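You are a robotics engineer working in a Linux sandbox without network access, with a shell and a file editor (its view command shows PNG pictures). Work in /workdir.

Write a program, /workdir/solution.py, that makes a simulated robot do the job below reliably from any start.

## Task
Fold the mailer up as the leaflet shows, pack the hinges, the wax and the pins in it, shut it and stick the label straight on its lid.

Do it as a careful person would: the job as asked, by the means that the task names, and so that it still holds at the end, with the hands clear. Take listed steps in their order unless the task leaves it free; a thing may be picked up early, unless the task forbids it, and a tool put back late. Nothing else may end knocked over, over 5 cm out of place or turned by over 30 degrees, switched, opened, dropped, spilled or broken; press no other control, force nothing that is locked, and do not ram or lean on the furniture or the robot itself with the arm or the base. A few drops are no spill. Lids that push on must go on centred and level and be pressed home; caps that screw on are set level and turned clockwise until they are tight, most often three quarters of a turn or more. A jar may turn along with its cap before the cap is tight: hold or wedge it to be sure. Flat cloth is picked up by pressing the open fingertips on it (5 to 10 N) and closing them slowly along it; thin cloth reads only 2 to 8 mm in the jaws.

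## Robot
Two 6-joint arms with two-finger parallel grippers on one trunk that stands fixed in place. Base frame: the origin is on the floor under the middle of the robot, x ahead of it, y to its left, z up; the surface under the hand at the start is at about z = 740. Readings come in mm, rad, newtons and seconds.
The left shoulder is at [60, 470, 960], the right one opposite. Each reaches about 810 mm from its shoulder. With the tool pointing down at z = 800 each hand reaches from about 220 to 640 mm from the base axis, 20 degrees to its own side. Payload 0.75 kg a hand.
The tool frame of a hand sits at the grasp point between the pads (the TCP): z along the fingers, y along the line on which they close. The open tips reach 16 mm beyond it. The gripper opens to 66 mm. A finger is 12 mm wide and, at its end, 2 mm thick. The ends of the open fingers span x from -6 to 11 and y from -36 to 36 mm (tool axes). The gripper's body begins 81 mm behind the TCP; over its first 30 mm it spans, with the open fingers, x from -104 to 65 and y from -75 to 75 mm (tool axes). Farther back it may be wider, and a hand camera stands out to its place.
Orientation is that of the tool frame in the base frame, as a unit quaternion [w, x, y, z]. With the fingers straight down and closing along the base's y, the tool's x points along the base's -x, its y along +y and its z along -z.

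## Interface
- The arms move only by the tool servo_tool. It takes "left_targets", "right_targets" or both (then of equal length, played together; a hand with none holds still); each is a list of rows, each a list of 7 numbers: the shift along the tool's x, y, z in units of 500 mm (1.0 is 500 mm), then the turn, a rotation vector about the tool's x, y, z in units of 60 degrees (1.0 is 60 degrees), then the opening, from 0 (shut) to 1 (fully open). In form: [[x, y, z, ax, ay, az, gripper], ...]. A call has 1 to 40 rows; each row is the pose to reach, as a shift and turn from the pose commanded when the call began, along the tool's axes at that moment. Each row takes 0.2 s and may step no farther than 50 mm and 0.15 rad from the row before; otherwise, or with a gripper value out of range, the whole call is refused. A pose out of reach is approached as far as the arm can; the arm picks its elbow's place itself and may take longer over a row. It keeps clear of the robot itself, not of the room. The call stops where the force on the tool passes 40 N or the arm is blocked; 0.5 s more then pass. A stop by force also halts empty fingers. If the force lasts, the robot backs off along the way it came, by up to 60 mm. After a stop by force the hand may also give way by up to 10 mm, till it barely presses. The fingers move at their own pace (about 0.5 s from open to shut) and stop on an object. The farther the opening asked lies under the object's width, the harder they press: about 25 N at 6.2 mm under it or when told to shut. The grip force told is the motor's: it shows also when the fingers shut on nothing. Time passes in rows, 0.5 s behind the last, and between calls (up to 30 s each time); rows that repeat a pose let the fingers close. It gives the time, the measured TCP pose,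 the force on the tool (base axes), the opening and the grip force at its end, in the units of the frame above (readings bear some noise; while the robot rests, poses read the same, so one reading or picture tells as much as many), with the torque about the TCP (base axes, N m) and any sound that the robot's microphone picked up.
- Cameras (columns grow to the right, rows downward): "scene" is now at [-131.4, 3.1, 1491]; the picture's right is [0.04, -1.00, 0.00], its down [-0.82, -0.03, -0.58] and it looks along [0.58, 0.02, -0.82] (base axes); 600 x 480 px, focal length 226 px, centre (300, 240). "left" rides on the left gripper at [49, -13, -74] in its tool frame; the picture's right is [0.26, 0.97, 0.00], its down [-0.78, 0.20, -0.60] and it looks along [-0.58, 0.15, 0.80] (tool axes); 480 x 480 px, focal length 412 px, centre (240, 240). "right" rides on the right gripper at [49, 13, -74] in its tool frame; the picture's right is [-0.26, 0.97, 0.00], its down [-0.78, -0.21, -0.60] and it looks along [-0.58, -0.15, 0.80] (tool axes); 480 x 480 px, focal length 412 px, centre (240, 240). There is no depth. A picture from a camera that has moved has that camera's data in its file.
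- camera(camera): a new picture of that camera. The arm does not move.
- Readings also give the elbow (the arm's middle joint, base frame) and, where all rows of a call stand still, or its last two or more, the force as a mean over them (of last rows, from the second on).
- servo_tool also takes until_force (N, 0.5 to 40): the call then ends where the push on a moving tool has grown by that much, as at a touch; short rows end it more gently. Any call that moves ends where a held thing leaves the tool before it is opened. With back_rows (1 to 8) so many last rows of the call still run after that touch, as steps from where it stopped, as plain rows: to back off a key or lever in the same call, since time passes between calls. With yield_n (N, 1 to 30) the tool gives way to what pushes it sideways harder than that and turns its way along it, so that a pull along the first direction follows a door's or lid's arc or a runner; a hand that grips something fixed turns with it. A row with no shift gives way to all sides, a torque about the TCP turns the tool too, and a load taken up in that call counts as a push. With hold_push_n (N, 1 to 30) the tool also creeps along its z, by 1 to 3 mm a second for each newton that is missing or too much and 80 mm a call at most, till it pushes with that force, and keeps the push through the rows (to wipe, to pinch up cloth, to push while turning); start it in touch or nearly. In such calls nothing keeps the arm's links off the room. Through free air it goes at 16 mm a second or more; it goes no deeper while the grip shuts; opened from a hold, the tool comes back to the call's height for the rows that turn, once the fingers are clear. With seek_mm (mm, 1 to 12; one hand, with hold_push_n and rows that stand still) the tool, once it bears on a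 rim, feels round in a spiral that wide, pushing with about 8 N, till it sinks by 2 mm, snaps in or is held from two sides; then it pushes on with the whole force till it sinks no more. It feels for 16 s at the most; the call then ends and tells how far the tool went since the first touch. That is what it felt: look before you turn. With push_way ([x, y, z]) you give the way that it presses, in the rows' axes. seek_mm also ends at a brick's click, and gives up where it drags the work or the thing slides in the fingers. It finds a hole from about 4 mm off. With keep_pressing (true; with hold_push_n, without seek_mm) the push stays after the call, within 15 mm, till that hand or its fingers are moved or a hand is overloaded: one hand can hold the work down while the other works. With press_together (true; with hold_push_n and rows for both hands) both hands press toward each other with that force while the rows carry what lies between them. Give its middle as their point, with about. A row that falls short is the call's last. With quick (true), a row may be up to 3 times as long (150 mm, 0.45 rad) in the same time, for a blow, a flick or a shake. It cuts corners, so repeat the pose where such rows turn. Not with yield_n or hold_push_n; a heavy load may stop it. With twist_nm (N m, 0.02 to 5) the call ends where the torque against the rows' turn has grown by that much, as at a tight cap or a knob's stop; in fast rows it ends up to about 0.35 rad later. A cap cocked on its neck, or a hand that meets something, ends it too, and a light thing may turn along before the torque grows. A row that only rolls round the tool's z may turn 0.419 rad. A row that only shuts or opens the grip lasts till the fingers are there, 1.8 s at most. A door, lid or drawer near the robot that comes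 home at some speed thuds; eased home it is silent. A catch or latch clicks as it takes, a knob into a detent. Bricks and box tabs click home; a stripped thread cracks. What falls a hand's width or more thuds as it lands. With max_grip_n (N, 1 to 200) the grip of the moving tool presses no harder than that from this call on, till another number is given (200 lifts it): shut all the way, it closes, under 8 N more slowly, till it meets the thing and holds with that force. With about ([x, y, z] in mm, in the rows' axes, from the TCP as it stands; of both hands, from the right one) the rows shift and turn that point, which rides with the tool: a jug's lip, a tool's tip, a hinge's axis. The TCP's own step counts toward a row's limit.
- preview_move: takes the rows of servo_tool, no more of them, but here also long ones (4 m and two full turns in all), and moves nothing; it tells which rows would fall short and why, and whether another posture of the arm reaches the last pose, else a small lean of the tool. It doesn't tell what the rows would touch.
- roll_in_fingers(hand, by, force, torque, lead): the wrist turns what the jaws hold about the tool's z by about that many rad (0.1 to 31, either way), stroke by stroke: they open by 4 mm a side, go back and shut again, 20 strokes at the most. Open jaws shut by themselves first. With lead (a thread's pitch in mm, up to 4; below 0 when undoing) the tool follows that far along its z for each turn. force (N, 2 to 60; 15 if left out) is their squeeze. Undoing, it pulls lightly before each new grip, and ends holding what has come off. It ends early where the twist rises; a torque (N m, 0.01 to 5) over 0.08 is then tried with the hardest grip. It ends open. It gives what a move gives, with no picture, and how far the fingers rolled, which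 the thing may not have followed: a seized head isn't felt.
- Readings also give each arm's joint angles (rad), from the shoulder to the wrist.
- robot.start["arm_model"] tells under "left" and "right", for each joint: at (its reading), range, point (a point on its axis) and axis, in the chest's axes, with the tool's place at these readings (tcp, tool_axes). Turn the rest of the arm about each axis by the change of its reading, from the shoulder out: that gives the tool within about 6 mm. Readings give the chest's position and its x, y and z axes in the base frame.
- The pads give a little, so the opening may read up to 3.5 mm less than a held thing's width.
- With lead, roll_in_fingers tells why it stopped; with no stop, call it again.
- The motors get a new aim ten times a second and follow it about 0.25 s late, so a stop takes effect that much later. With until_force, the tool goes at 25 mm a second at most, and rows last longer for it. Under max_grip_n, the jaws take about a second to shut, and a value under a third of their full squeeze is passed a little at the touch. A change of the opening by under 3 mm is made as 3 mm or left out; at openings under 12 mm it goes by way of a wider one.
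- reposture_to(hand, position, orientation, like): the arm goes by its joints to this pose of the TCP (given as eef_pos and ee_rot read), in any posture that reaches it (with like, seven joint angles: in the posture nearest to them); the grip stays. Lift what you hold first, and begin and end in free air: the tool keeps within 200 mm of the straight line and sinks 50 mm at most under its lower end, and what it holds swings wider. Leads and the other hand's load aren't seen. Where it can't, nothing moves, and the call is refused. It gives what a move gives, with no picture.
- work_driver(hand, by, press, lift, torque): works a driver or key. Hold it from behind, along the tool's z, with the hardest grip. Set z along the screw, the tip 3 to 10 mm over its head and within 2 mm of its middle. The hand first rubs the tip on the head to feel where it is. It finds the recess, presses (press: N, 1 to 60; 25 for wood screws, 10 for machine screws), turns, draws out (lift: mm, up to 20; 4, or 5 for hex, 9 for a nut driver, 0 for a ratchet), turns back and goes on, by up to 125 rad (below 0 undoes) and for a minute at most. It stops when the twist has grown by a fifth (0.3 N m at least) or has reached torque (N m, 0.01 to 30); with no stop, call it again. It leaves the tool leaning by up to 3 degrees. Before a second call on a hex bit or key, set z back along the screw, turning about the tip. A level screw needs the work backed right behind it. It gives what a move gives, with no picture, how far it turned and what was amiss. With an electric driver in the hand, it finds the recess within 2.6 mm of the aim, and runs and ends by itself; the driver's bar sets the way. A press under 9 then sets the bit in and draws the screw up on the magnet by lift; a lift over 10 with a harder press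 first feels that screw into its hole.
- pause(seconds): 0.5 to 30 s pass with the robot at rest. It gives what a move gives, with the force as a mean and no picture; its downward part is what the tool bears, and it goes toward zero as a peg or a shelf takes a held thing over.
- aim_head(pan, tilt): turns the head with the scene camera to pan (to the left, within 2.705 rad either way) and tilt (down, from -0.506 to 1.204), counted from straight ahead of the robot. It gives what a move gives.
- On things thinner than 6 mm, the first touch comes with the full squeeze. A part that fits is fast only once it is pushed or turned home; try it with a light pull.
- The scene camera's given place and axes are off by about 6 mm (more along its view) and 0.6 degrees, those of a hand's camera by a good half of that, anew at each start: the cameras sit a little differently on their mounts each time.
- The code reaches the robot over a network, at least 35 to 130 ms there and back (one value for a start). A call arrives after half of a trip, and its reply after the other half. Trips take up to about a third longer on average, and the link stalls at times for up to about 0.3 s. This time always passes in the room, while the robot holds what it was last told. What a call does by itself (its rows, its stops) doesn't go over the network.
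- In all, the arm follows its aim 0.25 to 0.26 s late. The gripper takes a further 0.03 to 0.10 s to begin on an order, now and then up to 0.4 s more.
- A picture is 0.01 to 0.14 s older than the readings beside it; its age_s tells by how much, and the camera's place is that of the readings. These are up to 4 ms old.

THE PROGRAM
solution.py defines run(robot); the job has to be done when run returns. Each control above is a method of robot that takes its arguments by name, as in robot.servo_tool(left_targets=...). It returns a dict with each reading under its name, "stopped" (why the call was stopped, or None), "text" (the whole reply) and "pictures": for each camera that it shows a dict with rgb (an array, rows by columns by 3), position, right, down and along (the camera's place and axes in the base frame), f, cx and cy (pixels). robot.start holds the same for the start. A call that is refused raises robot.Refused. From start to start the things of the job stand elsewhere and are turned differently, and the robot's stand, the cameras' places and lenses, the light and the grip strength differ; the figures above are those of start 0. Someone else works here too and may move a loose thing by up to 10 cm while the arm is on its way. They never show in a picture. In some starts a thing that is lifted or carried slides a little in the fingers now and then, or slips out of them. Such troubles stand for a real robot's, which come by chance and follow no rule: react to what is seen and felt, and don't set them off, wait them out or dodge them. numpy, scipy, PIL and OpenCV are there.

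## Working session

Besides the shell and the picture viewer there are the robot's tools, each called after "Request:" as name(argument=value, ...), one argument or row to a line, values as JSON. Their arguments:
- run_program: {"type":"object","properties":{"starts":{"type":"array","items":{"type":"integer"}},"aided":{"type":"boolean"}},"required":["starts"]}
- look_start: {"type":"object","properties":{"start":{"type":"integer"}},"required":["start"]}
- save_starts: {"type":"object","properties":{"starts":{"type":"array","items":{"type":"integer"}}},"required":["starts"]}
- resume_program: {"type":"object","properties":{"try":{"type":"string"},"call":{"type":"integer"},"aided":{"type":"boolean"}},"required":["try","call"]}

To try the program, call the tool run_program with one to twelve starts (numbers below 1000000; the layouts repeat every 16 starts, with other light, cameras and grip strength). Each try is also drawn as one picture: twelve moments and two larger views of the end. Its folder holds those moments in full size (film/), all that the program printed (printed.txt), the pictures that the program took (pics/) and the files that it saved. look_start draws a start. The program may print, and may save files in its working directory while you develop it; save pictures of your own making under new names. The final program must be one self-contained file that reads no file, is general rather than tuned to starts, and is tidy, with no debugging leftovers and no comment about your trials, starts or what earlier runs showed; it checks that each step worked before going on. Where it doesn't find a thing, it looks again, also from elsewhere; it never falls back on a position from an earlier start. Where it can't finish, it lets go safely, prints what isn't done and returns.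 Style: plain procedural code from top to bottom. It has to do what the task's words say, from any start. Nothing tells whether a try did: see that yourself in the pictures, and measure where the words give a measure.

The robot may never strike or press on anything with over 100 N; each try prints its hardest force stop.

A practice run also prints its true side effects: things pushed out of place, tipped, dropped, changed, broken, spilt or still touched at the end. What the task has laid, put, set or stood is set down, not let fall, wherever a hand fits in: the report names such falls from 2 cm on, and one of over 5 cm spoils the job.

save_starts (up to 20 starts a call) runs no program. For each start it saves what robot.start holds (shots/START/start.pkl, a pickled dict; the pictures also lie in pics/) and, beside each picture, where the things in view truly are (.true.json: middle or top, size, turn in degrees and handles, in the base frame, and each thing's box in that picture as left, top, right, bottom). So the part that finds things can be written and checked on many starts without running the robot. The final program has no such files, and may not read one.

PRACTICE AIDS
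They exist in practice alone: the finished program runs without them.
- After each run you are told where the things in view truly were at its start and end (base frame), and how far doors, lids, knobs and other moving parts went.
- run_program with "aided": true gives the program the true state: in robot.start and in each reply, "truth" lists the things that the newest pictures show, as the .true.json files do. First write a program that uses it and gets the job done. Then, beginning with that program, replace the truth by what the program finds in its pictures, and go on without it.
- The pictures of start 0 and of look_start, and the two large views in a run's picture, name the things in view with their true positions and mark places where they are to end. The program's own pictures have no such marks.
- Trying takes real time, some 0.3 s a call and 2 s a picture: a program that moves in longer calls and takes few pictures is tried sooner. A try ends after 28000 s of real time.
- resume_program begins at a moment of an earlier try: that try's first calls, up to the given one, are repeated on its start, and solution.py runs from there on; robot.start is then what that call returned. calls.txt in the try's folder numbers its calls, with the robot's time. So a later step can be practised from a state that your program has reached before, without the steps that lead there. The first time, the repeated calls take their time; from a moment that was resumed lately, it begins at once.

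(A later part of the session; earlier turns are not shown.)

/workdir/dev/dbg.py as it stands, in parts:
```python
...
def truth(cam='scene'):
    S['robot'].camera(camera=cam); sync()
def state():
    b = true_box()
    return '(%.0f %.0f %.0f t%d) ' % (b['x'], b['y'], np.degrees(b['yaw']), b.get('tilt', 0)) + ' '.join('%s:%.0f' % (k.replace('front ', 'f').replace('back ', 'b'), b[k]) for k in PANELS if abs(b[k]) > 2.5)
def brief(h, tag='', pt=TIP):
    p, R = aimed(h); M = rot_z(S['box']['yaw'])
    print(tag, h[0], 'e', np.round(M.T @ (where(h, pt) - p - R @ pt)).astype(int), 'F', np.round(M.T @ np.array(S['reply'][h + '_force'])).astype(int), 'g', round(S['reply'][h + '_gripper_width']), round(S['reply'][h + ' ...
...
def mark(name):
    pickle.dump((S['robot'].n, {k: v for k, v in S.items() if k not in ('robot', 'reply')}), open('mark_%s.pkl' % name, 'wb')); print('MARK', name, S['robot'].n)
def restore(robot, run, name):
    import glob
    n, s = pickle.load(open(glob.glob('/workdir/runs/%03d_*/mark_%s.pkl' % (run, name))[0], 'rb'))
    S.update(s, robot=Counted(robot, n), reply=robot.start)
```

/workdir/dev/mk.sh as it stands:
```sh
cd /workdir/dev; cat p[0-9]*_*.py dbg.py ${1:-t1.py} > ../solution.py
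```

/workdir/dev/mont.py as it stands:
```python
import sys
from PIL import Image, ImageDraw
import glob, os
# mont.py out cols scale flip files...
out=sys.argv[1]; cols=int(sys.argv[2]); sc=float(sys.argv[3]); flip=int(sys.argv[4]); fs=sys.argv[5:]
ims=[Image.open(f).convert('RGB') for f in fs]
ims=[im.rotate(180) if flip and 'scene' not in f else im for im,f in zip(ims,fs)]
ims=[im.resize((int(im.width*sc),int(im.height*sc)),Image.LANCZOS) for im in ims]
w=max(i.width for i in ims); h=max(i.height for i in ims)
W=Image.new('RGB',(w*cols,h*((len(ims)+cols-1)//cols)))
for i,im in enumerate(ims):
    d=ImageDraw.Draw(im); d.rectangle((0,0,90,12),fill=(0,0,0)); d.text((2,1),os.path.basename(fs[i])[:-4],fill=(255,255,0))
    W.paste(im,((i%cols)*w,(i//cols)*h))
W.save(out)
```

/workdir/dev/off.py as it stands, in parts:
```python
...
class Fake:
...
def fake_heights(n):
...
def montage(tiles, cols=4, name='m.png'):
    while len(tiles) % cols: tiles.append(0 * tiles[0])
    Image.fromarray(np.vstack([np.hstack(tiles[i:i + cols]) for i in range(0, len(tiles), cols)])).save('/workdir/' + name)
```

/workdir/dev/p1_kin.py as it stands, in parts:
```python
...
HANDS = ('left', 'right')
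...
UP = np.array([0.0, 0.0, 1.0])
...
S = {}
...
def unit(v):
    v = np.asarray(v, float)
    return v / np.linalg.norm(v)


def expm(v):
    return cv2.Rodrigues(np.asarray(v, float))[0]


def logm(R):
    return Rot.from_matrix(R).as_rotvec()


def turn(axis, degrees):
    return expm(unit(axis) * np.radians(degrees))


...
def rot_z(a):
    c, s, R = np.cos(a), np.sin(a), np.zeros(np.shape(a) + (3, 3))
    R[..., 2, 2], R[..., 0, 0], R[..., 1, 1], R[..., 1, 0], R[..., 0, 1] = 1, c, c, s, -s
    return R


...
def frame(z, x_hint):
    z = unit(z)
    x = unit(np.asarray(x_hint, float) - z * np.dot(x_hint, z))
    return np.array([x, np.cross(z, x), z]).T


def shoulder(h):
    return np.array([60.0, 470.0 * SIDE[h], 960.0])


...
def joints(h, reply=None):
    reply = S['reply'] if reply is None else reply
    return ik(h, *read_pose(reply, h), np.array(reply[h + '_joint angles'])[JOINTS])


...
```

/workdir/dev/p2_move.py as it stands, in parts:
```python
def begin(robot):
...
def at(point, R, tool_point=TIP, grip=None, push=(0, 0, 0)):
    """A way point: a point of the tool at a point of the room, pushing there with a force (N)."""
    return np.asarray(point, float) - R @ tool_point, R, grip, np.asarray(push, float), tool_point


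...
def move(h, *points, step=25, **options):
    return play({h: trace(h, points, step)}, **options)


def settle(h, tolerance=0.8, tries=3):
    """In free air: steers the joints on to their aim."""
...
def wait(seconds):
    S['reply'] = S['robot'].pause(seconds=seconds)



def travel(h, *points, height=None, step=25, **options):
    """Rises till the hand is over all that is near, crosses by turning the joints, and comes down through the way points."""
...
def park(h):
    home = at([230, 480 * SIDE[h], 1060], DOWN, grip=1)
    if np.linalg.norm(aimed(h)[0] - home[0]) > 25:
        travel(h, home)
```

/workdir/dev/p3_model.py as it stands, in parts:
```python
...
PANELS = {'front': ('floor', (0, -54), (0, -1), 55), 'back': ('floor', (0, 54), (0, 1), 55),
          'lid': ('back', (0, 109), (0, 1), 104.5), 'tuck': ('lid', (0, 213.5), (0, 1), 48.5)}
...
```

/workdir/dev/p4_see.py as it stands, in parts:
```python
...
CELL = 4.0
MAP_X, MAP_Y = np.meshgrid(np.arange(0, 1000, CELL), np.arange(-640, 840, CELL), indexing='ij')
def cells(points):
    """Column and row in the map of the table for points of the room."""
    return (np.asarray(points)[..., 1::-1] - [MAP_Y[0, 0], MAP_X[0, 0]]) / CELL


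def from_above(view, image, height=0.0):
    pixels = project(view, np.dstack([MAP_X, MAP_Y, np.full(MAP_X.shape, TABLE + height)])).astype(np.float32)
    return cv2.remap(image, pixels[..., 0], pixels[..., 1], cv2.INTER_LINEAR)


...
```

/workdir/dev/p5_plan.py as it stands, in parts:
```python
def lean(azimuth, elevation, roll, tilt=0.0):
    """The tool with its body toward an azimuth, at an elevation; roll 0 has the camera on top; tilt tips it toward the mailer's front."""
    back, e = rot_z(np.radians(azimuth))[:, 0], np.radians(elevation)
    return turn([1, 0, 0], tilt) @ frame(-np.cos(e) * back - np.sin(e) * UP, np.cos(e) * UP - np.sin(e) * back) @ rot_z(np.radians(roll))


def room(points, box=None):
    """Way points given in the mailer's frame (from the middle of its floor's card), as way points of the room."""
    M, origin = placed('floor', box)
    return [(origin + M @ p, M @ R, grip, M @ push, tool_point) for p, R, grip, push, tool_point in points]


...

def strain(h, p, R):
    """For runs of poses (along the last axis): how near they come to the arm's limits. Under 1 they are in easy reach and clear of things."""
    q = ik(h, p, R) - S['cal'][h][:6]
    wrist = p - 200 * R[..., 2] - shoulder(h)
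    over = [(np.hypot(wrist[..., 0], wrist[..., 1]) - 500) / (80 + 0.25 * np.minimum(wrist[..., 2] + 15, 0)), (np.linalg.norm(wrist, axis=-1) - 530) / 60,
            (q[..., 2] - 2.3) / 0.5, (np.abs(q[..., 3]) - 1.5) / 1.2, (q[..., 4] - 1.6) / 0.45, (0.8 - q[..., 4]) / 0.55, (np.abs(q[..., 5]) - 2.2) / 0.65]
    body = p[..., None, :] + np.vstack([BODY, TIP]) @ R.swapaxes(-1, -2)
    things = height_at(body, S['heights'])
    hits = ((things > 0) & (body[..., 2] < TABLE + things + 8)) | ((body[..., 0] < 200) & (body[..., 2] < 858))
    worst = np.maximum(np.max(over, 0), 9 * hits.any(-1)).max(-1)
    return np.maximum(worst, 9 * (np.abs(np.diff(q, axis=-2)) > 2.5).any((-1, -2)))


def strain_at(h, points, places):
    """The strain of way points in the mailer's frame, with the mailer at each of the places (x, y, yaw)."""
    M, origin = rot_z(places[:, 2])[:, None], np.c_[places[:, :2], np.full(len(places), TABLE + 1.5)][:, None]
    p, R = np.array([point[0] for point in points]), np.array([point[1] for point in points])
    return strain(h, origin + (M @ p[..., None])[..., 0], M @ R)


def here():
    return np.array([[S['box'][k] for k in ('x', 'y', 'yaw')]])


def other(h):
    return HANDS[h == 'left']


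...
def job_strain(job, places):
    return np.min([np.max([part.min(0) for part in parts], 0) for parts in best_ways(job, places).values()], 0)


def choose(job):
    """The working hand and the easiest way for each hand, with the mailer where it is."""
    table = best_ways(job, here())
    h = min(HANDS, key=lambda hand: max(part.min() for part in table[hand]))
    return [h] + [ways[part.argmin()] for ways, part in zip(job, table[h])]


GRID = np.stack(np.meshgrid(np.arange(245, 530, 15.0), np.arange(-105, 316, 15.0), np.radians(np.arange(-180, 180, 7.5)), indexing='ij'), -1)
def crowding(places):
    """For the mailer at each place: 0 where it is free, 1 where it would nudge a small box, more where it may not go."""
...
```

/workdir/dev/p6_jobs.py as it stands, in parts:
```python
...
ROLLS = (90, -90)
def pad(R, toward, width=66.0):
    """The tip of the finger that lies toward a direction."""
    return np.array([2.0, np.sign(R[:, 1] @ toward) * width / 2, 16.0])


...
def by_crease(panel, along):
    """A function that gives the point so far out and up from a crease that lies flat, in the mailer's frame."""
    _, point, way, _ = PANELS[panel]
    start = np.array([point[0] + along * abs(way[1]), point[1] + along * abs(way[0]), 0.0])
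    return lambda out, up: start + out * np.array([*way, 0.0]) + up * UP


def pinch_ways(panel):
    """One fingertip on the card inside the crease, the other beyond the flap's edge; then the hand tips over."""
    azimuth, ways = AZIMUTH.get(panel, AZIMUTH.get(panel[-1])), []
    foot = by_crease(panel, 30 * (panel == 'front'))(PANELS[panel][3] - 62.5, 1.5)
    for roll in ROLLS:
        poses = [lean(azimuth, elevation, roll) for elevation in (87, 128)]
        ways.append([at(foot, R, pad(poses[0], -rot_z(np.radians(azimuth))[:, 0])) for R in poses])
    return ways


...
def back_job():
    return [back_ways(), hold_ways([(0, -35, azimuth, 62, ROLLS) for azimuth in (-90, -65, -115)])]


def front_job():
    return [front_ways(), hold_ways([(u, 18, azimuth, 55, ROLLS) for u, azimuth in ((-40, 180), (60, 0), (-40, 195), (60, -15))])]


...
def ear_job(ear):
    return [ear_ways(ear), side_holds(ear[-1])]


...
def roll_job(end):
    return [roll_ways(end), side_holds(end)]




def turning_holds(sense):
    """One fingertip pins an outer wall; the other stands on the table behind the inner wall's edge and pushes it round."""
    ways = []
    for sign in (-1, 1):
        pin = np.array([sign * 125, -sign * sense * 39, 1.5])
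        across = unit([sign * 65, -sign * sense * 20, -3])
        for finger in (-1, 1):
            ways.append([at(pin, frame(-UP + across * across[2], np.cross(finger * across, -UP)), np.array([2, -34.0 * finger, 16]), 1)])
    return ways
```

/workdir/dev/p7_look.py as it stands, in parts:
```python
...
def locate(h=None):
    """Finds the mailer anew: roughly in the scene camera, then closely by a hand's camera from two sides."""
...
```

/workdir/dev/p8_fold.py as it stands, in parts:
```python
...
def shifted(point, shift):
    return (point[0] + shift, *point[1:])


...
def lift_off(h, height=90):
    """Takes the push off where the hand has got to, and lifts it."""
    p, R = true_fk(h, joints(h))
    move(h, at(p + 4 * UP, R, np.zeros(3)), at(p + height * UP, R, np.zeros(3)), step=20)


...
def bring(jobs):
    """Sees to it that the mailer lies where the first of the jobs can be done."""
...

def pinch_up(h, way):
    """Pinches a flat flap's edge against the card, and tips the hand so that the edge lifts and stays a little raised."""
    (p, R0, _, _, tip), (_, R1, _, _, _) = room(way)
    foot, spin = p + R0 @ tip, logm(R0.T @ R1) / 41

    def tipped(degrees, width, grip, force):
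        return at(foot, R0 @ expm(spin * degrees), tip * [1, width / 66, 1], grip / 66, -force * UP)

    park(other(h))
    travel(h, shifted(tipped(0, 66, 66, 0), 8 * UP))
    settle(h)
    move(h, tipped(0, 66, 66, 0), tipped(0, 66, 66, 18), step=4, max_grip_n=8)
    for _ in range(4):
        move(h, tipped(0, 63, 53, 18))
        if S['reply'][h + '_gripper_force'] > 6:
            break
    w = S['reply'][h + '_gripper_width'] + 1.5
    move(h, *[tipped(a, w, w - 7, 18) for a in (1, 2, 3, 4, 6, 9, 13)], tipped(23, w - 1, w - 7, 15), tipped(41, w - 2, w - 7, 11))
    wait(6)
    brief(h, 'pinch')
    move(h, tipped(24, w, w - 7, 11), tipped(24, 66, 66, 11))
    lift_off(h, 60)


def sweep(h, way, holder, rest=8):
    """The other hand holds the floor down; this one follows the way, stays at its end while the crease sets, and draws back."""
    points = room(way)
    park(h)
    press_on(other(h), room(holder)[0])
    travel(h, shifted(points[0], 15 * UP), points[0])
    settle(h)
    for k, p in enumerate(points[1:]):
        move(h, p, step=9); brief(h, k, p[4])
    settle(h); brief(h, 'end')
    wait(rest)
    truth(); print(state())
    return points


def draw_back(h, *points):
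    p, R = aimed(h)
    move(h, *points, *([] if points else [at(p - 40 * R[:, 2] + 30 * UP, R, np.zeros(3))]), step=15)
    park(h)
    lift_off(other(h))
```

Request:
resume_program(
  try="034_start7",
  call=146,
  aided=true,
)

```text
start 7: the program ran to its end; ended at 473 s after 51 calls; force stops 0; side effects: none; picture: runs/040_start7/film.png
truly, at the start (base frame, mm): mailer middle [365.0, 29.0, 741.0], turned -107.0 degrees; hinges middle [320.0, 397.0, 753.0], turned -41.0 degrees; mailer inside top [369.0, 28.0, 743.0], turned -107.0 degrees; wax middle [482.0, 465.0, 750.0], turned -83.0 degrees; pins middle [619.0, 186.0, 752.0], turned 80.0 degrees; label middle [417.0, -301.0, 815.0], turned -75.0 degrees; mailer left inner wall middle [420.0, 207.0, 741.0], turned to 0.0 degrees (shut 90.0, open 0.0); mailer left wall top middle [411.0, 179.0, 741.0], turned to 0.0 degrees (shut 90.0, open 0.0); mailer left front ear middle [324.0, 166.0, 741.0], turned to -0.0 degrees (shut 90.0, open 0.0); mailer left outer wall middle [402.0, 149.0, 741.0], turned to -0.0 degrees (shut 90.0, open 0.0); mailer right front ear middle [253.0, -61.0, 741.0], turned to -0.0 degrees (shut 90.0, open 0.0); mailer right outer wall middle [327.0, -92.0, 741.0], turned to -0.0 degrees (shut 90.0, open 0.0); mailer front wall middle [287.0, 53.0, 741.0], turned to 0.0 degrees (shut 90.0, open 0.0); mailer right wall top middle [318.0, -121.0, 741.0], turned to 0.0 degrees (shut 90.0, open 0.0); mailer left back ear middle [477.0, 118.0, 741.0], turned to 0.0 degrees (shut 90.0, open 0.0); mailer right inner wall middle [309.0, -150.0, 741.0], turned to 0.0 degrees (shut 90.0, open 0.0)
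truly, at the end (base frame, mm): mailer middle [365.0, 75.0, 742.0], turned -39.0 degrees; hinges middle [320.0, 397.0, 753.0], turned -41.0 degrees; mailer inside top [367.0, 78.0, 743.0], turned -39.0 degrees; pins middle [625.0, 218.0, 752.0], turned 36.0 degrees; label middle [417.0, -301.0, 815.0], turned -75.0 degrees; mailer left front ear middle [222.0, 87.0, 742.0], turned to 0.0 degrees (shut 90.0, open 0.0); mailer front wall middle [314.0, 12.0, 742.0], turned to 0.5 degrees (shut 90.0, open 0.0); mailer left outer wall middle [267.0, 154.0, 742.0], turned to 0.0 degrees (shut 90.0, open 0.0); mailer left wall top middle [243.0, 174.0, 742.0], turned to 0.6 degrees (shut 90.0, open 0.0); mailer left inner wall middle [220.0, 192.0, 749.0], turned to 15.8 degrees (shut 90.0, open 0.0); mailer right front ear middle [406.0, -62.0, 742.0], turned to 0.0 degrees (shut 90.0, open 0.0); mailer left back ear middle [323.0, 212.0, 742.0], turned to 0.0 degrees (shut 90.0, open 0.0); mailer back wall middle [416.0, 138.0, 742.0], turned to -0.0 degrees (shut 90.0, open 0.0); mailer right outer wall middle [463.0, -5.0, 742.0], turned to 0.0 degrees (shut 90.0, open 0.0); mailer right wall top middle [487.0, -24.0, 742.0], turned to 1.0 degrees (shut 90.0, open 0.0); mailer right back ear middle [507.0, 62.0, 742.0], turned to 0.0 degrees (shut 90.0, open 0.0)
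truly, parts that move: mailer left inner wall turns from 90 (shut) to 0 (open) degrees: 0 at the start, 0 to 15.8 on the way, 15.8 at the end; mailer left wall top turns from 90 (shut) to 0 (open) degrees: 0 at the start, 0 to 0.6 on the way, 0.6 at the end; mailer left front ear turns from 90 (shut) to 0 (open) degrees: -0 at the start, -0 to -0 on the way, 0 at the end; mailer left outer wall turns from 90 (shut) to 0 (open) degrees: -0 at the start, -0 to 0.1 on the way, 0 at the end; mailer right front ear turns from 90 (shut) to 0 (open) degrees: -0 at the start, -0 to -0 on the way, 0 at the end; mailer right outer wall turns from 90 (shut) to 0 (open) degrees: -0 at the start, -0 to 0.1 on the way, 0 at the end; mailer front wall turns from 90 (shut) to 0 (open) degrees: 0 at the start, 0 to 4.1 on the way, 0.5 at the end; mailer right wall top turns from 90 (shut) to 0 (open) degrees: 0 at the start, 0 to 1 on the way, 1 at the end
[0.6]
d 0.0 g 66.0 0.4 [ 32.7 -44.8   1. ] [  34.3 -110.7   -1.9] [0.5 0.3 0.7] [-3.  1. 29.] 364 79
c 0.0 g 64.0 8.9 [ 32.7 -44.9   0.9] [  34.3 -108.8   -2. ] [0.4 0.  0.9] [ 9. -3. 17.] 364 79
5 4.1 g 63.8 7.9 [ 32.5 -45.    0.9] [  33.4 -108.8    1.9] [-1.4 -0.1  1.6] [ 9. -5. 18.] 364 79
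11 0.5 g 60.2 0.1 [ 32.4 -45.4   1.1] [  29.6 -105.1    7.8] [-2.  -0.3 -1.4] [ 9. -4. 17.] 364 79
front (364 80 -40 t0) inner-:16 inner+:20
seen [ 1.7  1.  -0. ] 125 0.79 0.36
seen [1.7 0.7 0. ] 243 0.73 0.32
[0.1]
d 1.0 g 66.0 0.0 [  0.9 200.4   0.8] [  3.4 266.3  -1.4] [-1.3  0.  -1. ] [-8. -2. 26.] 364 80
c 1.0 g 58.0 7.7 [  1.  203.8   0.9] [  1.6 261.8  -1.8] [-0.1 -0.8 -0.6] [ 2.  3. 14.] 364 79
5 5.2 g 57.8 9.2 [  0.3 202.7   1. ] [ -1.  260.5   1.9] [ 1.4 -0.  -0.3] [ 5.  5. 16.] 365 77
11 12.0 g 57.6 8.1 [ -0.4 201.9   0.9] [ -2.3 259.1   7.4] [ 1.9 -0.2 -0.1] [ 7.  4. 14.] 365 75
17 19.4 g 57.0 8.9 [ -0.4 202.1   1. ] [ -2.4 257.6  13.6] [ 1.5 -0.   0.5] [ 6.  4. 16.] 365 75
26 30.1 g 56.0 8.1 [ -0.3 202.4   1.4] [ -2.2 254.4  22.1] [1.7 0.  0.2] [ 3.  2. 26.] 365 75
34 39.5 g 55.2 6.8 [ -0.3 202.    1.3] [ -2.1 250.   28.5] [ 1.7 -0.3  0.2] [ 1.  2. 28.] 365 75
41 47.9 g 54.0 3.3 [ -0.1 201.9   1.8] [ -1.8 245.2  34.1] [ 1.7 -0.1  0.3] [-11.  -1.  29.] 365 75
STOP stopped in row 3 (left hand): the held thing left the tool; the commanded pose is now the measured one []
tuck (365 75 -39 t0) tuck:24 inner-:16 inner+:20
seen [1.9 0.9 0.1] 123 0.64 0.16
seen [1.7 1.  0.1] 227 0.73 0.23
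MARK pinched 197
```

```bash
cd /workdir; python3 - <<'E'
s=open('dev/p5_plan.py').read()
s=s.replace('''def strain(h, p, R):''','''def strain(h, p, R, load=0.0):''')
s=s.replace('''    body = p[..., None, :]''','''    over.append(load * np.abs(np.cross(wrist, R[..., 2])[..., 2]) / np.hypot(wrist[..., 0], wrist[..., 1]) / 8)
    body = p[..., None, :]''')
s=s.replace("return strain(h, origin + (M @ p[..., None])[..., 0], M @ R)","return strain(h, origin + (M @ p[..., None])[..., 0], M @ R, np.array([-point[3][2] for point in points]))")
open('dev/p5_plan.py','w').write(s)
s=open('dev/p6_jobs.py').read()
s=s.replace("ways.append([at(foot, R, pad(poses[0], -rot_z(np.radians(azimuth))[:, 0])) for R in poses])","ways.append([at(foot, R, pad(poses[0], -rot_z(np.radians(azimuth))[:, 0]), push=-20 * UP) for R in poses])")
open('dev/p6_jobs.py','w').write(s)
s=open('dev/p8_fold.py').read()
a=s.index('def pinch_up('); b=s.index('def sweep(')
s=s[:a]+'''def pinch_up(h, way):
    """Pinches a flat flap's edge against the card, and tips the hand so that the edge lifts and stays a little raised."""
    (p, R0, _, _, tip), (_, R1, _, _, _) = room(way)
    foot, spin, sag = p + R0 @ tip, logm(R0.T @ R1) / 41, S['sag'][h]

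    def tipped(degrees, width, grip, force=20):
        return at(foot, R0 @ expm(spin * degrees), tip * [1, width / 66, 1], grip / 66, -force * UP)

    park(other(h))
    travel(h, shifted(tipped(0, 66, 66, 0), 8 * UP))
    settle(h)
    move(h, tipped(0, 66, 66, 0), tipped(0, 66, 66), step=4, max_grip_n=10)
    S['sag'][h] = sag + (joints(h) - S['aim'][h]) * [0, 0, 0, 1, 0, 0]
    for _ in range(4):
        move(h, tipped(0, 63, 53))
        if S['reply'][h + '_gripper_force'] > 7:
            break
    w = S['reply'][h + '_gripper_width'] + 1.5
    move(h, *[tipped(a, w, w - 8) for a in (1, 2, 3, 4, 6, 9, 13, 17)], tipped(23, w - 1, w - 8), tipped(41, w - 2, w - 8, 16))
    held = S['reply'][h + '_gripper_force'] > 2.5
    wait(6 if held else 0.5)
    brief(h, 'pinch')
    move(h, tipped(41, w - 2, w + 2, 6))
    S['sag'][h] = sag
    lift_off(h, 60)
    return held


'''+s[b:]
open('dev/p8_fold.py','w').write(s)
E
cat > dev/t1.py <<'E'
def run(robot):
    restore(robot, 40, 'pinched')
    todo = ['front']
    while todo:
        bring([[sum(map(pinch_ways, todo), [])]] + [[pinch_ways(x)] for x in todo] + [back_job()])
        k = min(todo, key=lambda x: job_strain([pinch_ways(x)], here())[0]); todo.remove(k)
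        print(pinch_up(*choose([pinch_ways(k)])))
        truth(); print(k, state()); locate()
    mark('pinched')
    h, way, holder = bring([back_job(), front_job()])
    mark('back')
    sweep(h, way, holder); draw_back(h); truth(); print(state())
E
sed -i 's/        move(h, p, step=9); brief(h, k, p\[4\])/        move(h, p, step=9); truth(); brief(h, k, p[4])/' dev/p8_fold.py; sh dev/mk.sh
```

```text
(no output)
```

Request:
resume_program(
  try="040_start7",
  call=197,
  aided=true,
)

```text
start 7: the program crashed; ended at 482 s after 3 calls; force stops 0; side effects: none; picture: runs/041_start7/film.png
truly, at the start (base frame, mm): mailer middle [365.0, 29.0, 741.0], turned -107.0 degrees; hinges middle [320.0, 397.0, 753.0], turned -41.0 degrees; mailer inside top [369.0, 28.0, 743.0], turned -107.0 degrees; wax middle [482.0, 465.0, 750.0], turned -83.0 degrees; pins middle [619.0, 186.0, 752.0], turned 80.0 degrees; label middle [417.0, -301.0, 815.0], turned -75.0 degrees; mailer left inner wall middle [420.0, 207.0, 741.0], turned to 0.0 degrees (shut 90.0, open 0.0); mailer left wall top middle [411.0, 179.0, 741.0], turned to 0.0 degrees (shut 90.0, open 0.0); mailer left front ear middle [324.0, 166.0, 741.0], turned to -0.0 degrees (shut 90.0, open 0.0); mailer left outer wall middle [402.0, 149.0, 741.0], turned to -0.0 degrees (shut 90.0, open 0.0); mailer right front ear middle [253.0, -61.0, 741.0], turned to -0.0 degrees (shut 90.0, open 0.0); mailer right outer wall middle [327.0, -92.0, 741.0], turned to -0.0 degrees (shut 90.0, open 0.0); mailer front wall middle [287.0, 53.0, 741.0], turned to 0.0 degrees (shut 90.0, open 0.0); mailer right wall top middle [318.0, -121.0, 741.0], turned to 0.0 degrees (shut 90.0, open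 0.0); mailer left back ear middle [477.0, 118.0, 741.0], turned to 0.0 degrees (shut 90.0, open 0.0); mailer right inner wall middle [309.0, -150.0, 741.0], turned to 0.0 degrees (shut 90.0, open 0.0)
truly, at the end (base frame, mm): mailer middle [365.0, 75.0, 742.0], turned -39.0 degrees; hinges middle [320.0, 397.0, 753.0], turned -41.0 degrees; mailer inside top [367.0, 78.0, 743.0], turned -39.0 degrees; wax middle [482.0, 465.0, 750.0], turned -83.0 degrees; pins middle [625.0, 218.0, 752.0], turned 36.0 degrees; label middle [417.0, -301.0, 815.0], turned -75.0 degrees; mailer left lid wing middle [384.0, 268.0, 742.0], turned to 0.1 degrees (shut 90.0, open 0.0); label feeder middle [464.0, -288.0, 777.0], turned -75.0 degrees; mailer left inner wall middle [220.0, 192.0, 749.0], turned to 15.8 degrees (shut 90.0, open 0.0); mailer left back ear middle [323.0, 212.0, 742.0], turned to 0.0 degrees (shut 90.0, open 0.0)
truly, parts that move: mailer left inner wall turns from 90 (shut) to 0 (open) degrees: 0 at the start, 0 to 15.8 on the way, 15.8 at the end; mailer left wall top turns from 90 (shut) to 0 (open) degrees: 0 at the start, 0 to 0.6 on the way, 0.6 at the end; mailer left front ear turns from 90 (shut) to 0 (open) degrees: -0 at the start, -0 to -0 on the way, 0 at the end; mailer left outer wall turns from 90 (shut) to 0 (open) degrees: -0 at the start, -0 to 0.1 on the way, 0 at the end; mailer right front ear turns from 90 (shut) to 0 (open) degrees: -0 at the start, -0 to -0 on the way, 0 at the end; mailer right outer wall turns from 90 (shut) to 0 (open) degrees: -0 at the start, -0 to 0.1 on the way, 0 at the end; mailer front wall turns from 90 (shut) to 0 (open) degrees: 0 at the start, 0 to 4.1 on the way, 0.5 at the end; mailer right wall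 top turns from 90 (shut) to 0 (open) degrees: 0 at the start, 0 to 1 on the way, 1 at the end
route 15 [ 350.  150. -150.]
Traceback (most recent call last):
  File "solution.py", line 994, in run
    bring([[sum(map(pinch_ways, todo), [])]] + [[pinch_ways(x)] for x in todo] + [back_job()])
    ~~~~~^^^^^^^^^^^^^^^^^^^^^^^^^^^^^^^^^^^^^^^^^^^^^^^^^^^^^^^^^^^^^^^^^^^^^^^^^^^^^^^^^^^^^
  File "solution.py", line 897, in bring
    there = len(path) < 2 or slide(path)
                             ~~~~~^^^^^^
  File "solution.py", line 873, in slide
    raise Failed('no hand can slide the mailer on')
<run_path>.Failed: no hand can slide the mailer on
```

```bash
cd /workdir/dev; cat > v3.py <<'E'
exec(open('off.py').read())
tiles=[]
for n in range(16):
    view=fake_heights(n)
    im=np.clip(from_above(view,view['rgb']),0,255).astype(np.uint8).copy()
    H=S['heights']
    im[(H>200)]=im[(H>200)]//2+np.array([100,0,0],np.uint8)
    for h in HANDS:
        cv2.circle(im,tuple(int(x) for x in cells(shoulder(h))),int(570/CELL),(255,255,0),1)
    r=int(S['edge']/CELL); im[r]=(255,0,255)
    im=im[25:225,40:360][::-1,::-1].copy()
    cv2.putText(im,'%d e%d'%(n,S['edge']),(2,12),0,0.45,(255,255,255))
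    tiles.append(im)
montage(tiles)
E
python3 v3.py
```

```text
(no output)
```

View /workdir/m.png

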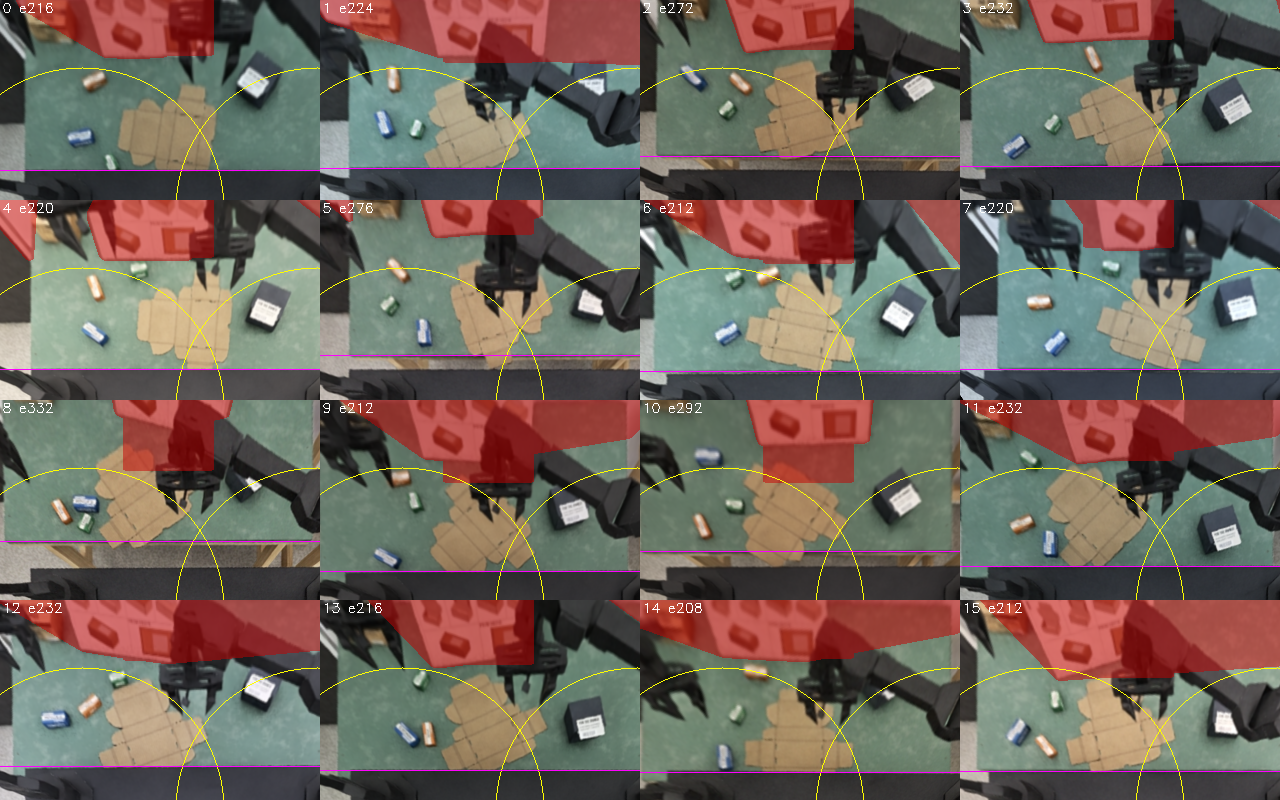

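```bash
cd /workdir; python3 - <<'E'
s=open('dev/p6_jobs.py').read()
a=s.index('def turning_holds(')
s=s[:a]+'''def turning_holds(sense):
    """One fingertip pins the card; the other stands on the table behind an edge and pushes it round."""
    box, ways = S['box'], []
    holds = [((125, -39), (190, -59))] + [((-128, -18), (-152, -79))] * (abs(box['front']) < 45)
    if box['back'] < 20:
        holds += [((-125, 39), (-190, 59)), ((68, 168), (92, 230)), ((-57, 181), (-119, 206))]
    else:
        holds = holds[:1] + [((-125, -39), (-190, -59))] * 0
    for pin, pusher in holds:
        pin, pusher = np.array([pin[0] * sense, pin[1], 1.5]), np.array([pusher[0] * sense, pusher[1], -1.5])
        across = unit(pusher - pin)
        for finger in (-1, 1):
            for tilt in (0, -22, 22):
                R = turn(across, tilt) @ frame(-UP + across * across[2], np.cross(finger * across, -UP))
                ways.append([at(pin, R, np.array([2 - 6 * np.sign(np.round(R[2, 0], 1)), -34.0 * finger, 16]), 1)])
    return ways
'''
s=s.replace('''    if box['back'] < 20:
        holds += [((-125, 39), (-190, 59)), ((68, 168), (92, 230)), ((-57, 181), (-119, 206))]
    else:
        holds = holds[:1] + [((-125, -39), (-190, -59))] * 0
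''','''    holds += [((-125, 39), (-190, 59)), ((68, 168), (92, 230)), ((-57, 181), (-119, 206))] * (box['back'] < 20)
''')
s=s.replace('''    foot = by_crease(panel, 30 * (panel == 'front'))(PANELS[panel][3] - 62.5, 1.5)
    for roll in ROLLS:
        poses = [lean(azimuth, elevation, roll) for elevation in (87, 128)]
        ways.append([at(foot, R, pad(poses[0], -rot_z(np.radians(azimuth))[:, 0]), push=-20 * UP) for R in poses])
''','''    for along in {'front': (-70, -30, 30, 70), 'tuck': (-45, 0, 45)}.get(panel, (-5,)):
        foot = by_crease(panel, along)(PANELS[panel][3] - 62.5, 1.5)
        for roll in ROLLS:
            poses = [lean(azimuth, elevation, roll) for elevation in (87, 107, 125)]
            ways.append([at(foot, R, pad(poses[0], -rot_z(np.radians(azimuth))[:, 0]), push=-20 * UP) for R in poses])
''')
open('dev/p6_jobs.py','w').write(s)
E
sh dev/mk.sh; cd dev; cat > v4.py <<'E'
exec(open('off.py').read())
begin(Fake(7))
S['box']=dict({k:0.0 for k in PANELS},x=0,y=0,yaw=0)
def chart(name, job, edge):
    S['edge']=edge; H=np.zeros(MAP_X.shape,np.float32); H[(MAP_Y<-160)&(MAP_Y>-330)&(MAP_X>330)&(MAP_X<520)]=76; H[MAP_X>edge+450]=300; S['heights']=H
    G=GRID[:,:,::2]; P=G.reshape(-1,3); ok=crowding(P)<1
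    s=np.full(len(P),9.); s[ok]=job_strain(job,P[ok]); s=s.reshape(-1,G.shape[2]); xy=G[:,:,0,:2].reshape(-1,2)
    print('%-8s e%d'%(name,edge),' '.join('%d:%.1f(%d,%d)'%(round(np.degrees(G[0,0,k,2])),s[:,k].min(),*xy[s[:,k].argmin()]) for k in range(s.shape[1]) if s[:,k].min()<0.95))
if __name__=='__main__':
  for edge in (220,332):
    S['box'].update({k:0.0 for k in PANELS})
    chart('p front',[pinch_ways('front')],edge); chart('p tuck',[pinch_ways('tuck')],edge)
    S['box'].update(front=18,tuck=22); chart('back',back_job(),edge)
    S['box'].update(back=90,lid=-20); chart('front',front_job(),edge)
    S['box'].update(front=90)
    for e in '-+':
        chart('p inner'+e,[pinch_ways('inner'+e)],edge); chart('bear'+e,ear_job('back ear'+e),edge); chart('fear'+e,ear_job('front ear'+e),edge)
        S['box']['inner'+e]=16; chart('roll'+e,roll_job(e),edge)
E
time python3 v4.py
```

```text
p front  e220 -180:0.7(365,105) -165:0.4(380,120) -150:0.3(455,165) -135:0.3(410,165) -120:0.3(365,75) -105:0.5(395,150) -90:0.6(395,255) -75:0.7(395,285) -60:0.9(410,315) -15:0.8(365,-30) 0:0.6(365,-30) 15:0.8(365,120) 30:0.8(440,210) 45:0.8(455,300) 75:0.8(410,165) 90:0.8(470,210) 105:0.8(515,285)
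p tuck   e220 -180:0.7(365,120) -165:0.8(395,285) -150:0.8(350,315) -105:0.9(320,270) -90:0.8(320,195) -75:0.8(365,270) -60:0.9(395,315) 0:0.8(365,-45) 15:0.4(395,-30) 30:0.4(455,0) 45:0.4(485,30) 60:0.4(515,60) 75:0.5(515,120) 90:0.7(515,240) 120:0.7(470,60) 135:0.5(410,75) 150:0.3(365,75) 165:0.8(380,120)
back     e220 -45:0.7(350,150) -30:0.3(350,105) -15:0.1(410,15) 0:0.0(365,0) 15:0.2(395,15) 30:0.5(440,15)
front    e220 -180:0.0(395,-30) -165:0.2(440,60) -150:0.5(440,120) -135:0.7(425,165) -120:0.6(455,135) -105:0.4(485,60) -90:0.4(485,60) -75:0.5(485,60) -60:0.8(515,15) -30:0.8(410,105) -15:0.4(365,105) 0:0.6(380,105) 15:0.5(380,90) 30:0.5(350,75) 45:0.8(350,45) 90:0.5(290,165) 105:0.4(320,120) 120:0.2(335,60) 135:0.6(350,30) 150:0.5(455,-60) 165:0.0(410,-30)
p inner- e220 -180:0.8(380,240) -165:0.8(410,315) -90:0.7(290,45) -75:0.5(350,60) -60:0.3(440,45) -45:0.3(410,15) -30:0.4(455,90) 30:0.5(440,-30) 45:0.3(410,-15) 60:0.4(365,15) 75:0.3(320,45) 90:0.6(290,75) 105:0.8(365,225) 120:0.8(410,315)
bear-    e220 -120:0.5(350,105) -105:0.6(350,120) -90:0.8(425,105) -30:0.7(425,-15) 75:0.9(455,90) 90:0.6(365,105) 105:0.9(320,105)
fear-    e220 -150:0.6(350,75) -135:0.2(350,30) -120:0.3(350,75) -105:0.4(350,105) -90:0.5(425,60) -75:0.8(410,105) 30:0.7(425,165) 45:0.8(380,210) 60:0.8(485,150) 75:0.6(455,120) 90:0.4(380,105) 105:0.4(320,90)
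roll-    e220 -120:0.3(350,75) -105:0.5(380,90) -90:0.6(440,60) -75:0.9(470,60)
p inner+ e220 -150:0.5(455,-30) -135:0.3(410,-15) -120:0.4(380,15) -105:0.4(335,45) -90:0.6(290,75) -75:0.8(365,240) -60:0.8(425,315) -15:0.9(365,225) 0:0.8(365,240) 15:0.8(395,315) 90:0.8(290,45) 105:0.6(335,60) 120:0.3(440,45) 135:0.3(410,15) 150:0.4(455,75)
bear+    e220 -150:0.7(425,15) 30:0.9(350,150) 45:0.6(350,120) 60:0.4(350,90) 75:0.2(335,60) 90:0.3(350,60)
fear+    e220 -135:0.8(470,135) -120:0.9(455,180) -105:0.7(515,120) -90:0.5(470,105) -75:0.9(440,120) 45:0.8(350,135) 60:0.4(350,90) 75:0.2(335,60) 90:0.4(365,60) 105:0.8(320,90)
roll+    e220 60:0.3(365,75) 75:0.2(335,60) 90:0.2(335,60) 105:0.7(350,60)
p front  e332 -180:0.9(440,105) -165:0.6(455,120) -150:0.3(455,165) -135:0.3(515,270) -120:0.3(500,315) -105:0.3(485,270) -90:0.3(515,285) -75:0.6(500,315) -60:0.9(515,315) 15:0.8(455,150) 30:0.8(500,240) 45:0.8(470,285) 75:0.8(425,210) 90:0.8(470,210) 105:0.8(515,285)
p tuck   e332 -60:0.9(440,315) 0:0.9(440,-45) 15:0.6(455,-30) 30:0.3(500,15) 45:0.3(515,45) 60:0.4(515,60) 75:0.5(515,120) 90:0.7(515,240) 120:0.7(470,60) 135:0.8(455,75)
back     e332 -30:0.8(455,90) -15:0.3(485,0) 0:0.2(440,0) 15:0.3(455,0) 30:0.6(455,0)
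front    e332 -180:0.1(440,15) -165:0.2(470,15) -150:0.5(500,60) -135:0.8(455,150) -120:0.6(455,135) -105:0.4(485,60) -90:0.4(485,60) -75:0.5(485,60) -60:0.8(515,15) -30:0.8(455,105) -15:0.8(455,105) 0:0.8(440,105) 150:0.5(455,-60) 165:0.4(485,-45)
p inner- e332 -75:0.7(425,60) -60:0.3(440,45) -45:0.3(515,120) -30:0.3(515,120) -15:0.5(515,195) 0:0.6(515,300) 15:0.7(500,-60) 30:0.5(455,-30)
bear-    e332 -105:0.7(425,90) -90:0.8(425,105) -30:0.9(455,-30) 75:0.9(455,90)
fear-    e332 -120:0.4(440,45) -105:0.5(440,60) -90:0.5(425,60) -75:0.8(440,75) 45:0.9(455,180) 60:0.8(485,150) 75:0.6(455,120) 90:0.6(410,105)
roll-    e332 -105:0.5(440,60) -90:0.6(440,60) -75:0.9(470,60)
p inner+ e332 -180:0.6(515,285) -165:0.7(500,-60) -150:0.5(455,-30) -75:0.9(425,270) -60:0.9(440,315) 105:0.7(425,60) 120:0.3(440,45) 135:0.3(515,120) 150:0.3(485,90) 165:0.5(515,180)
bear+    e332 -150:0.8(455,75) 75:0.6(425,60) 90:0.8(410,60)
fear+    e332 -150:0.8(485,90) -135:0.8(470,135) -120:0.9(455,180) -105:0.7(515,120) -90:0.5(470,105) -75:0.9(440,120) 75:0.6(425,60) 90:0.8(410,60)
roll+    e332 75:0.6(425,60) 90:0.8(410,60)
real	0m10.467s
user	0m8.843s
sys	0m1.767s
```

```bash
cd /workdir; python3 - <<'E'
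import json,numpy as np
for n in range(16):
    T={t['name']: t for c in ('left','right','scene') for t in json.load(open(f'shots/{n}/pics/000_{c}.true.json'))['things']}
    print(n,' '.join('%s %s r%d a%d'%(k,T[k]['size'] if n<2 else [int(x) for x in T[k]['centre'][:2]],np.hypot(T[k]['centre'][0]-60,T[k]['centre'][1]-470),(T[k]['yaw']-np.degrees(np.arctan2(T[k]['centre'][1]-470,T[k]['centre'][0]-60))+90)%180-90) for k in ('hinges','wax','pins') if k in T), {str(T[k]['size']) for k in ('hinges','wax','pins') if k in T}-{'[88.0, 44.0, 26.0]','[85.0, 36.0, 20.0]','[60.0, 40.0, 24.0]'}, [k for k in T if 'mailer' not in k and k not in ('hinges','wax','pins')] if n<3 else '')
E
```

```text
0 hinges [88.0, 44.0, 26.0] r281 a-72 wax [85.0, 36.0, 20.0] r510 a-53 pins [60.0, 40.0, 24.0] r223 a63 set() ['label']
1 hinges [88.0, 44.0, 26.0] r331 a9 wax [85.0, 36.0, 20.0] r505 a0 pins [60.0, 40.0, 24.0] r311 a-4 set() ['label']
2 hinges [579, 580] r530 a36 wax [558, 397] r503 a58 pins [452, 448] r392 a-35 set() ['label']
3 hinges [301, 553] r254 a-71 wax [636, 245] r618 a47 pins [385, 406] r331 a-22 set() 
4 hinges [354, 420] r298 a64 wax [537, 420] r479 a26 pins [606, 245] r590 a-50 set() 
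5 hinges [358, 380] r311 a20 wax [607, 484] r547 a43 pins [469, 517] r411 a-46 set() 
6 hinges [371, 436] r312 a-48 wax [602, 279] r574 a-45 pins [589, 410] r532 a-51 set() 
7 hinges [320, 397] r270 a-25 wax [482, 465] r422 a-82 pins [619, 186] r627 a-73 set() 
8 hinges [466, 449] r406 a89 wax [438, 547] r385 a19 pins [391, 452] r331 a-19 set() 
9 hinges [267, 508] r210 a51 wax [584, 463] r524 a-82 pins [488, 398] r434 a27 set() 
10 hinges [634, 501] r574 a85 wax [370, 531] r315 a13 pins [450, 401] r396 a-83 set() 
11 hinges [301, 428] r244 a9 wax [381, 538] r328 a-76 pins [626, 502] r566 a56 set() 
12 hinges [406, 556] r356 a80 wax [459, 424] r401 a-40 pins [563, 310] r527 a-50 set() 
13 hinges [354, 450] r294 a49 wax [355, 365] r313 a27 pins [569, 394] r514 a-18 set() 
14 hinges [263, 447] r204 a13 wax [607, 330] r564 a-82 pins [437, 402] r383 a-16 set() 
15 hinges [369, 561] r322 a-49 wax [316, 451] r256 a46 pins [492, 412] r435 a17 set() 
```

```bash
cd /workdir; python3 dev/mont.py m.png 2 1.2 0 runs/030_start7/pics/005_scene.png $(ls runs/029_start8/pics/*scene.png | tail -1)
```

```text
(no output)
```

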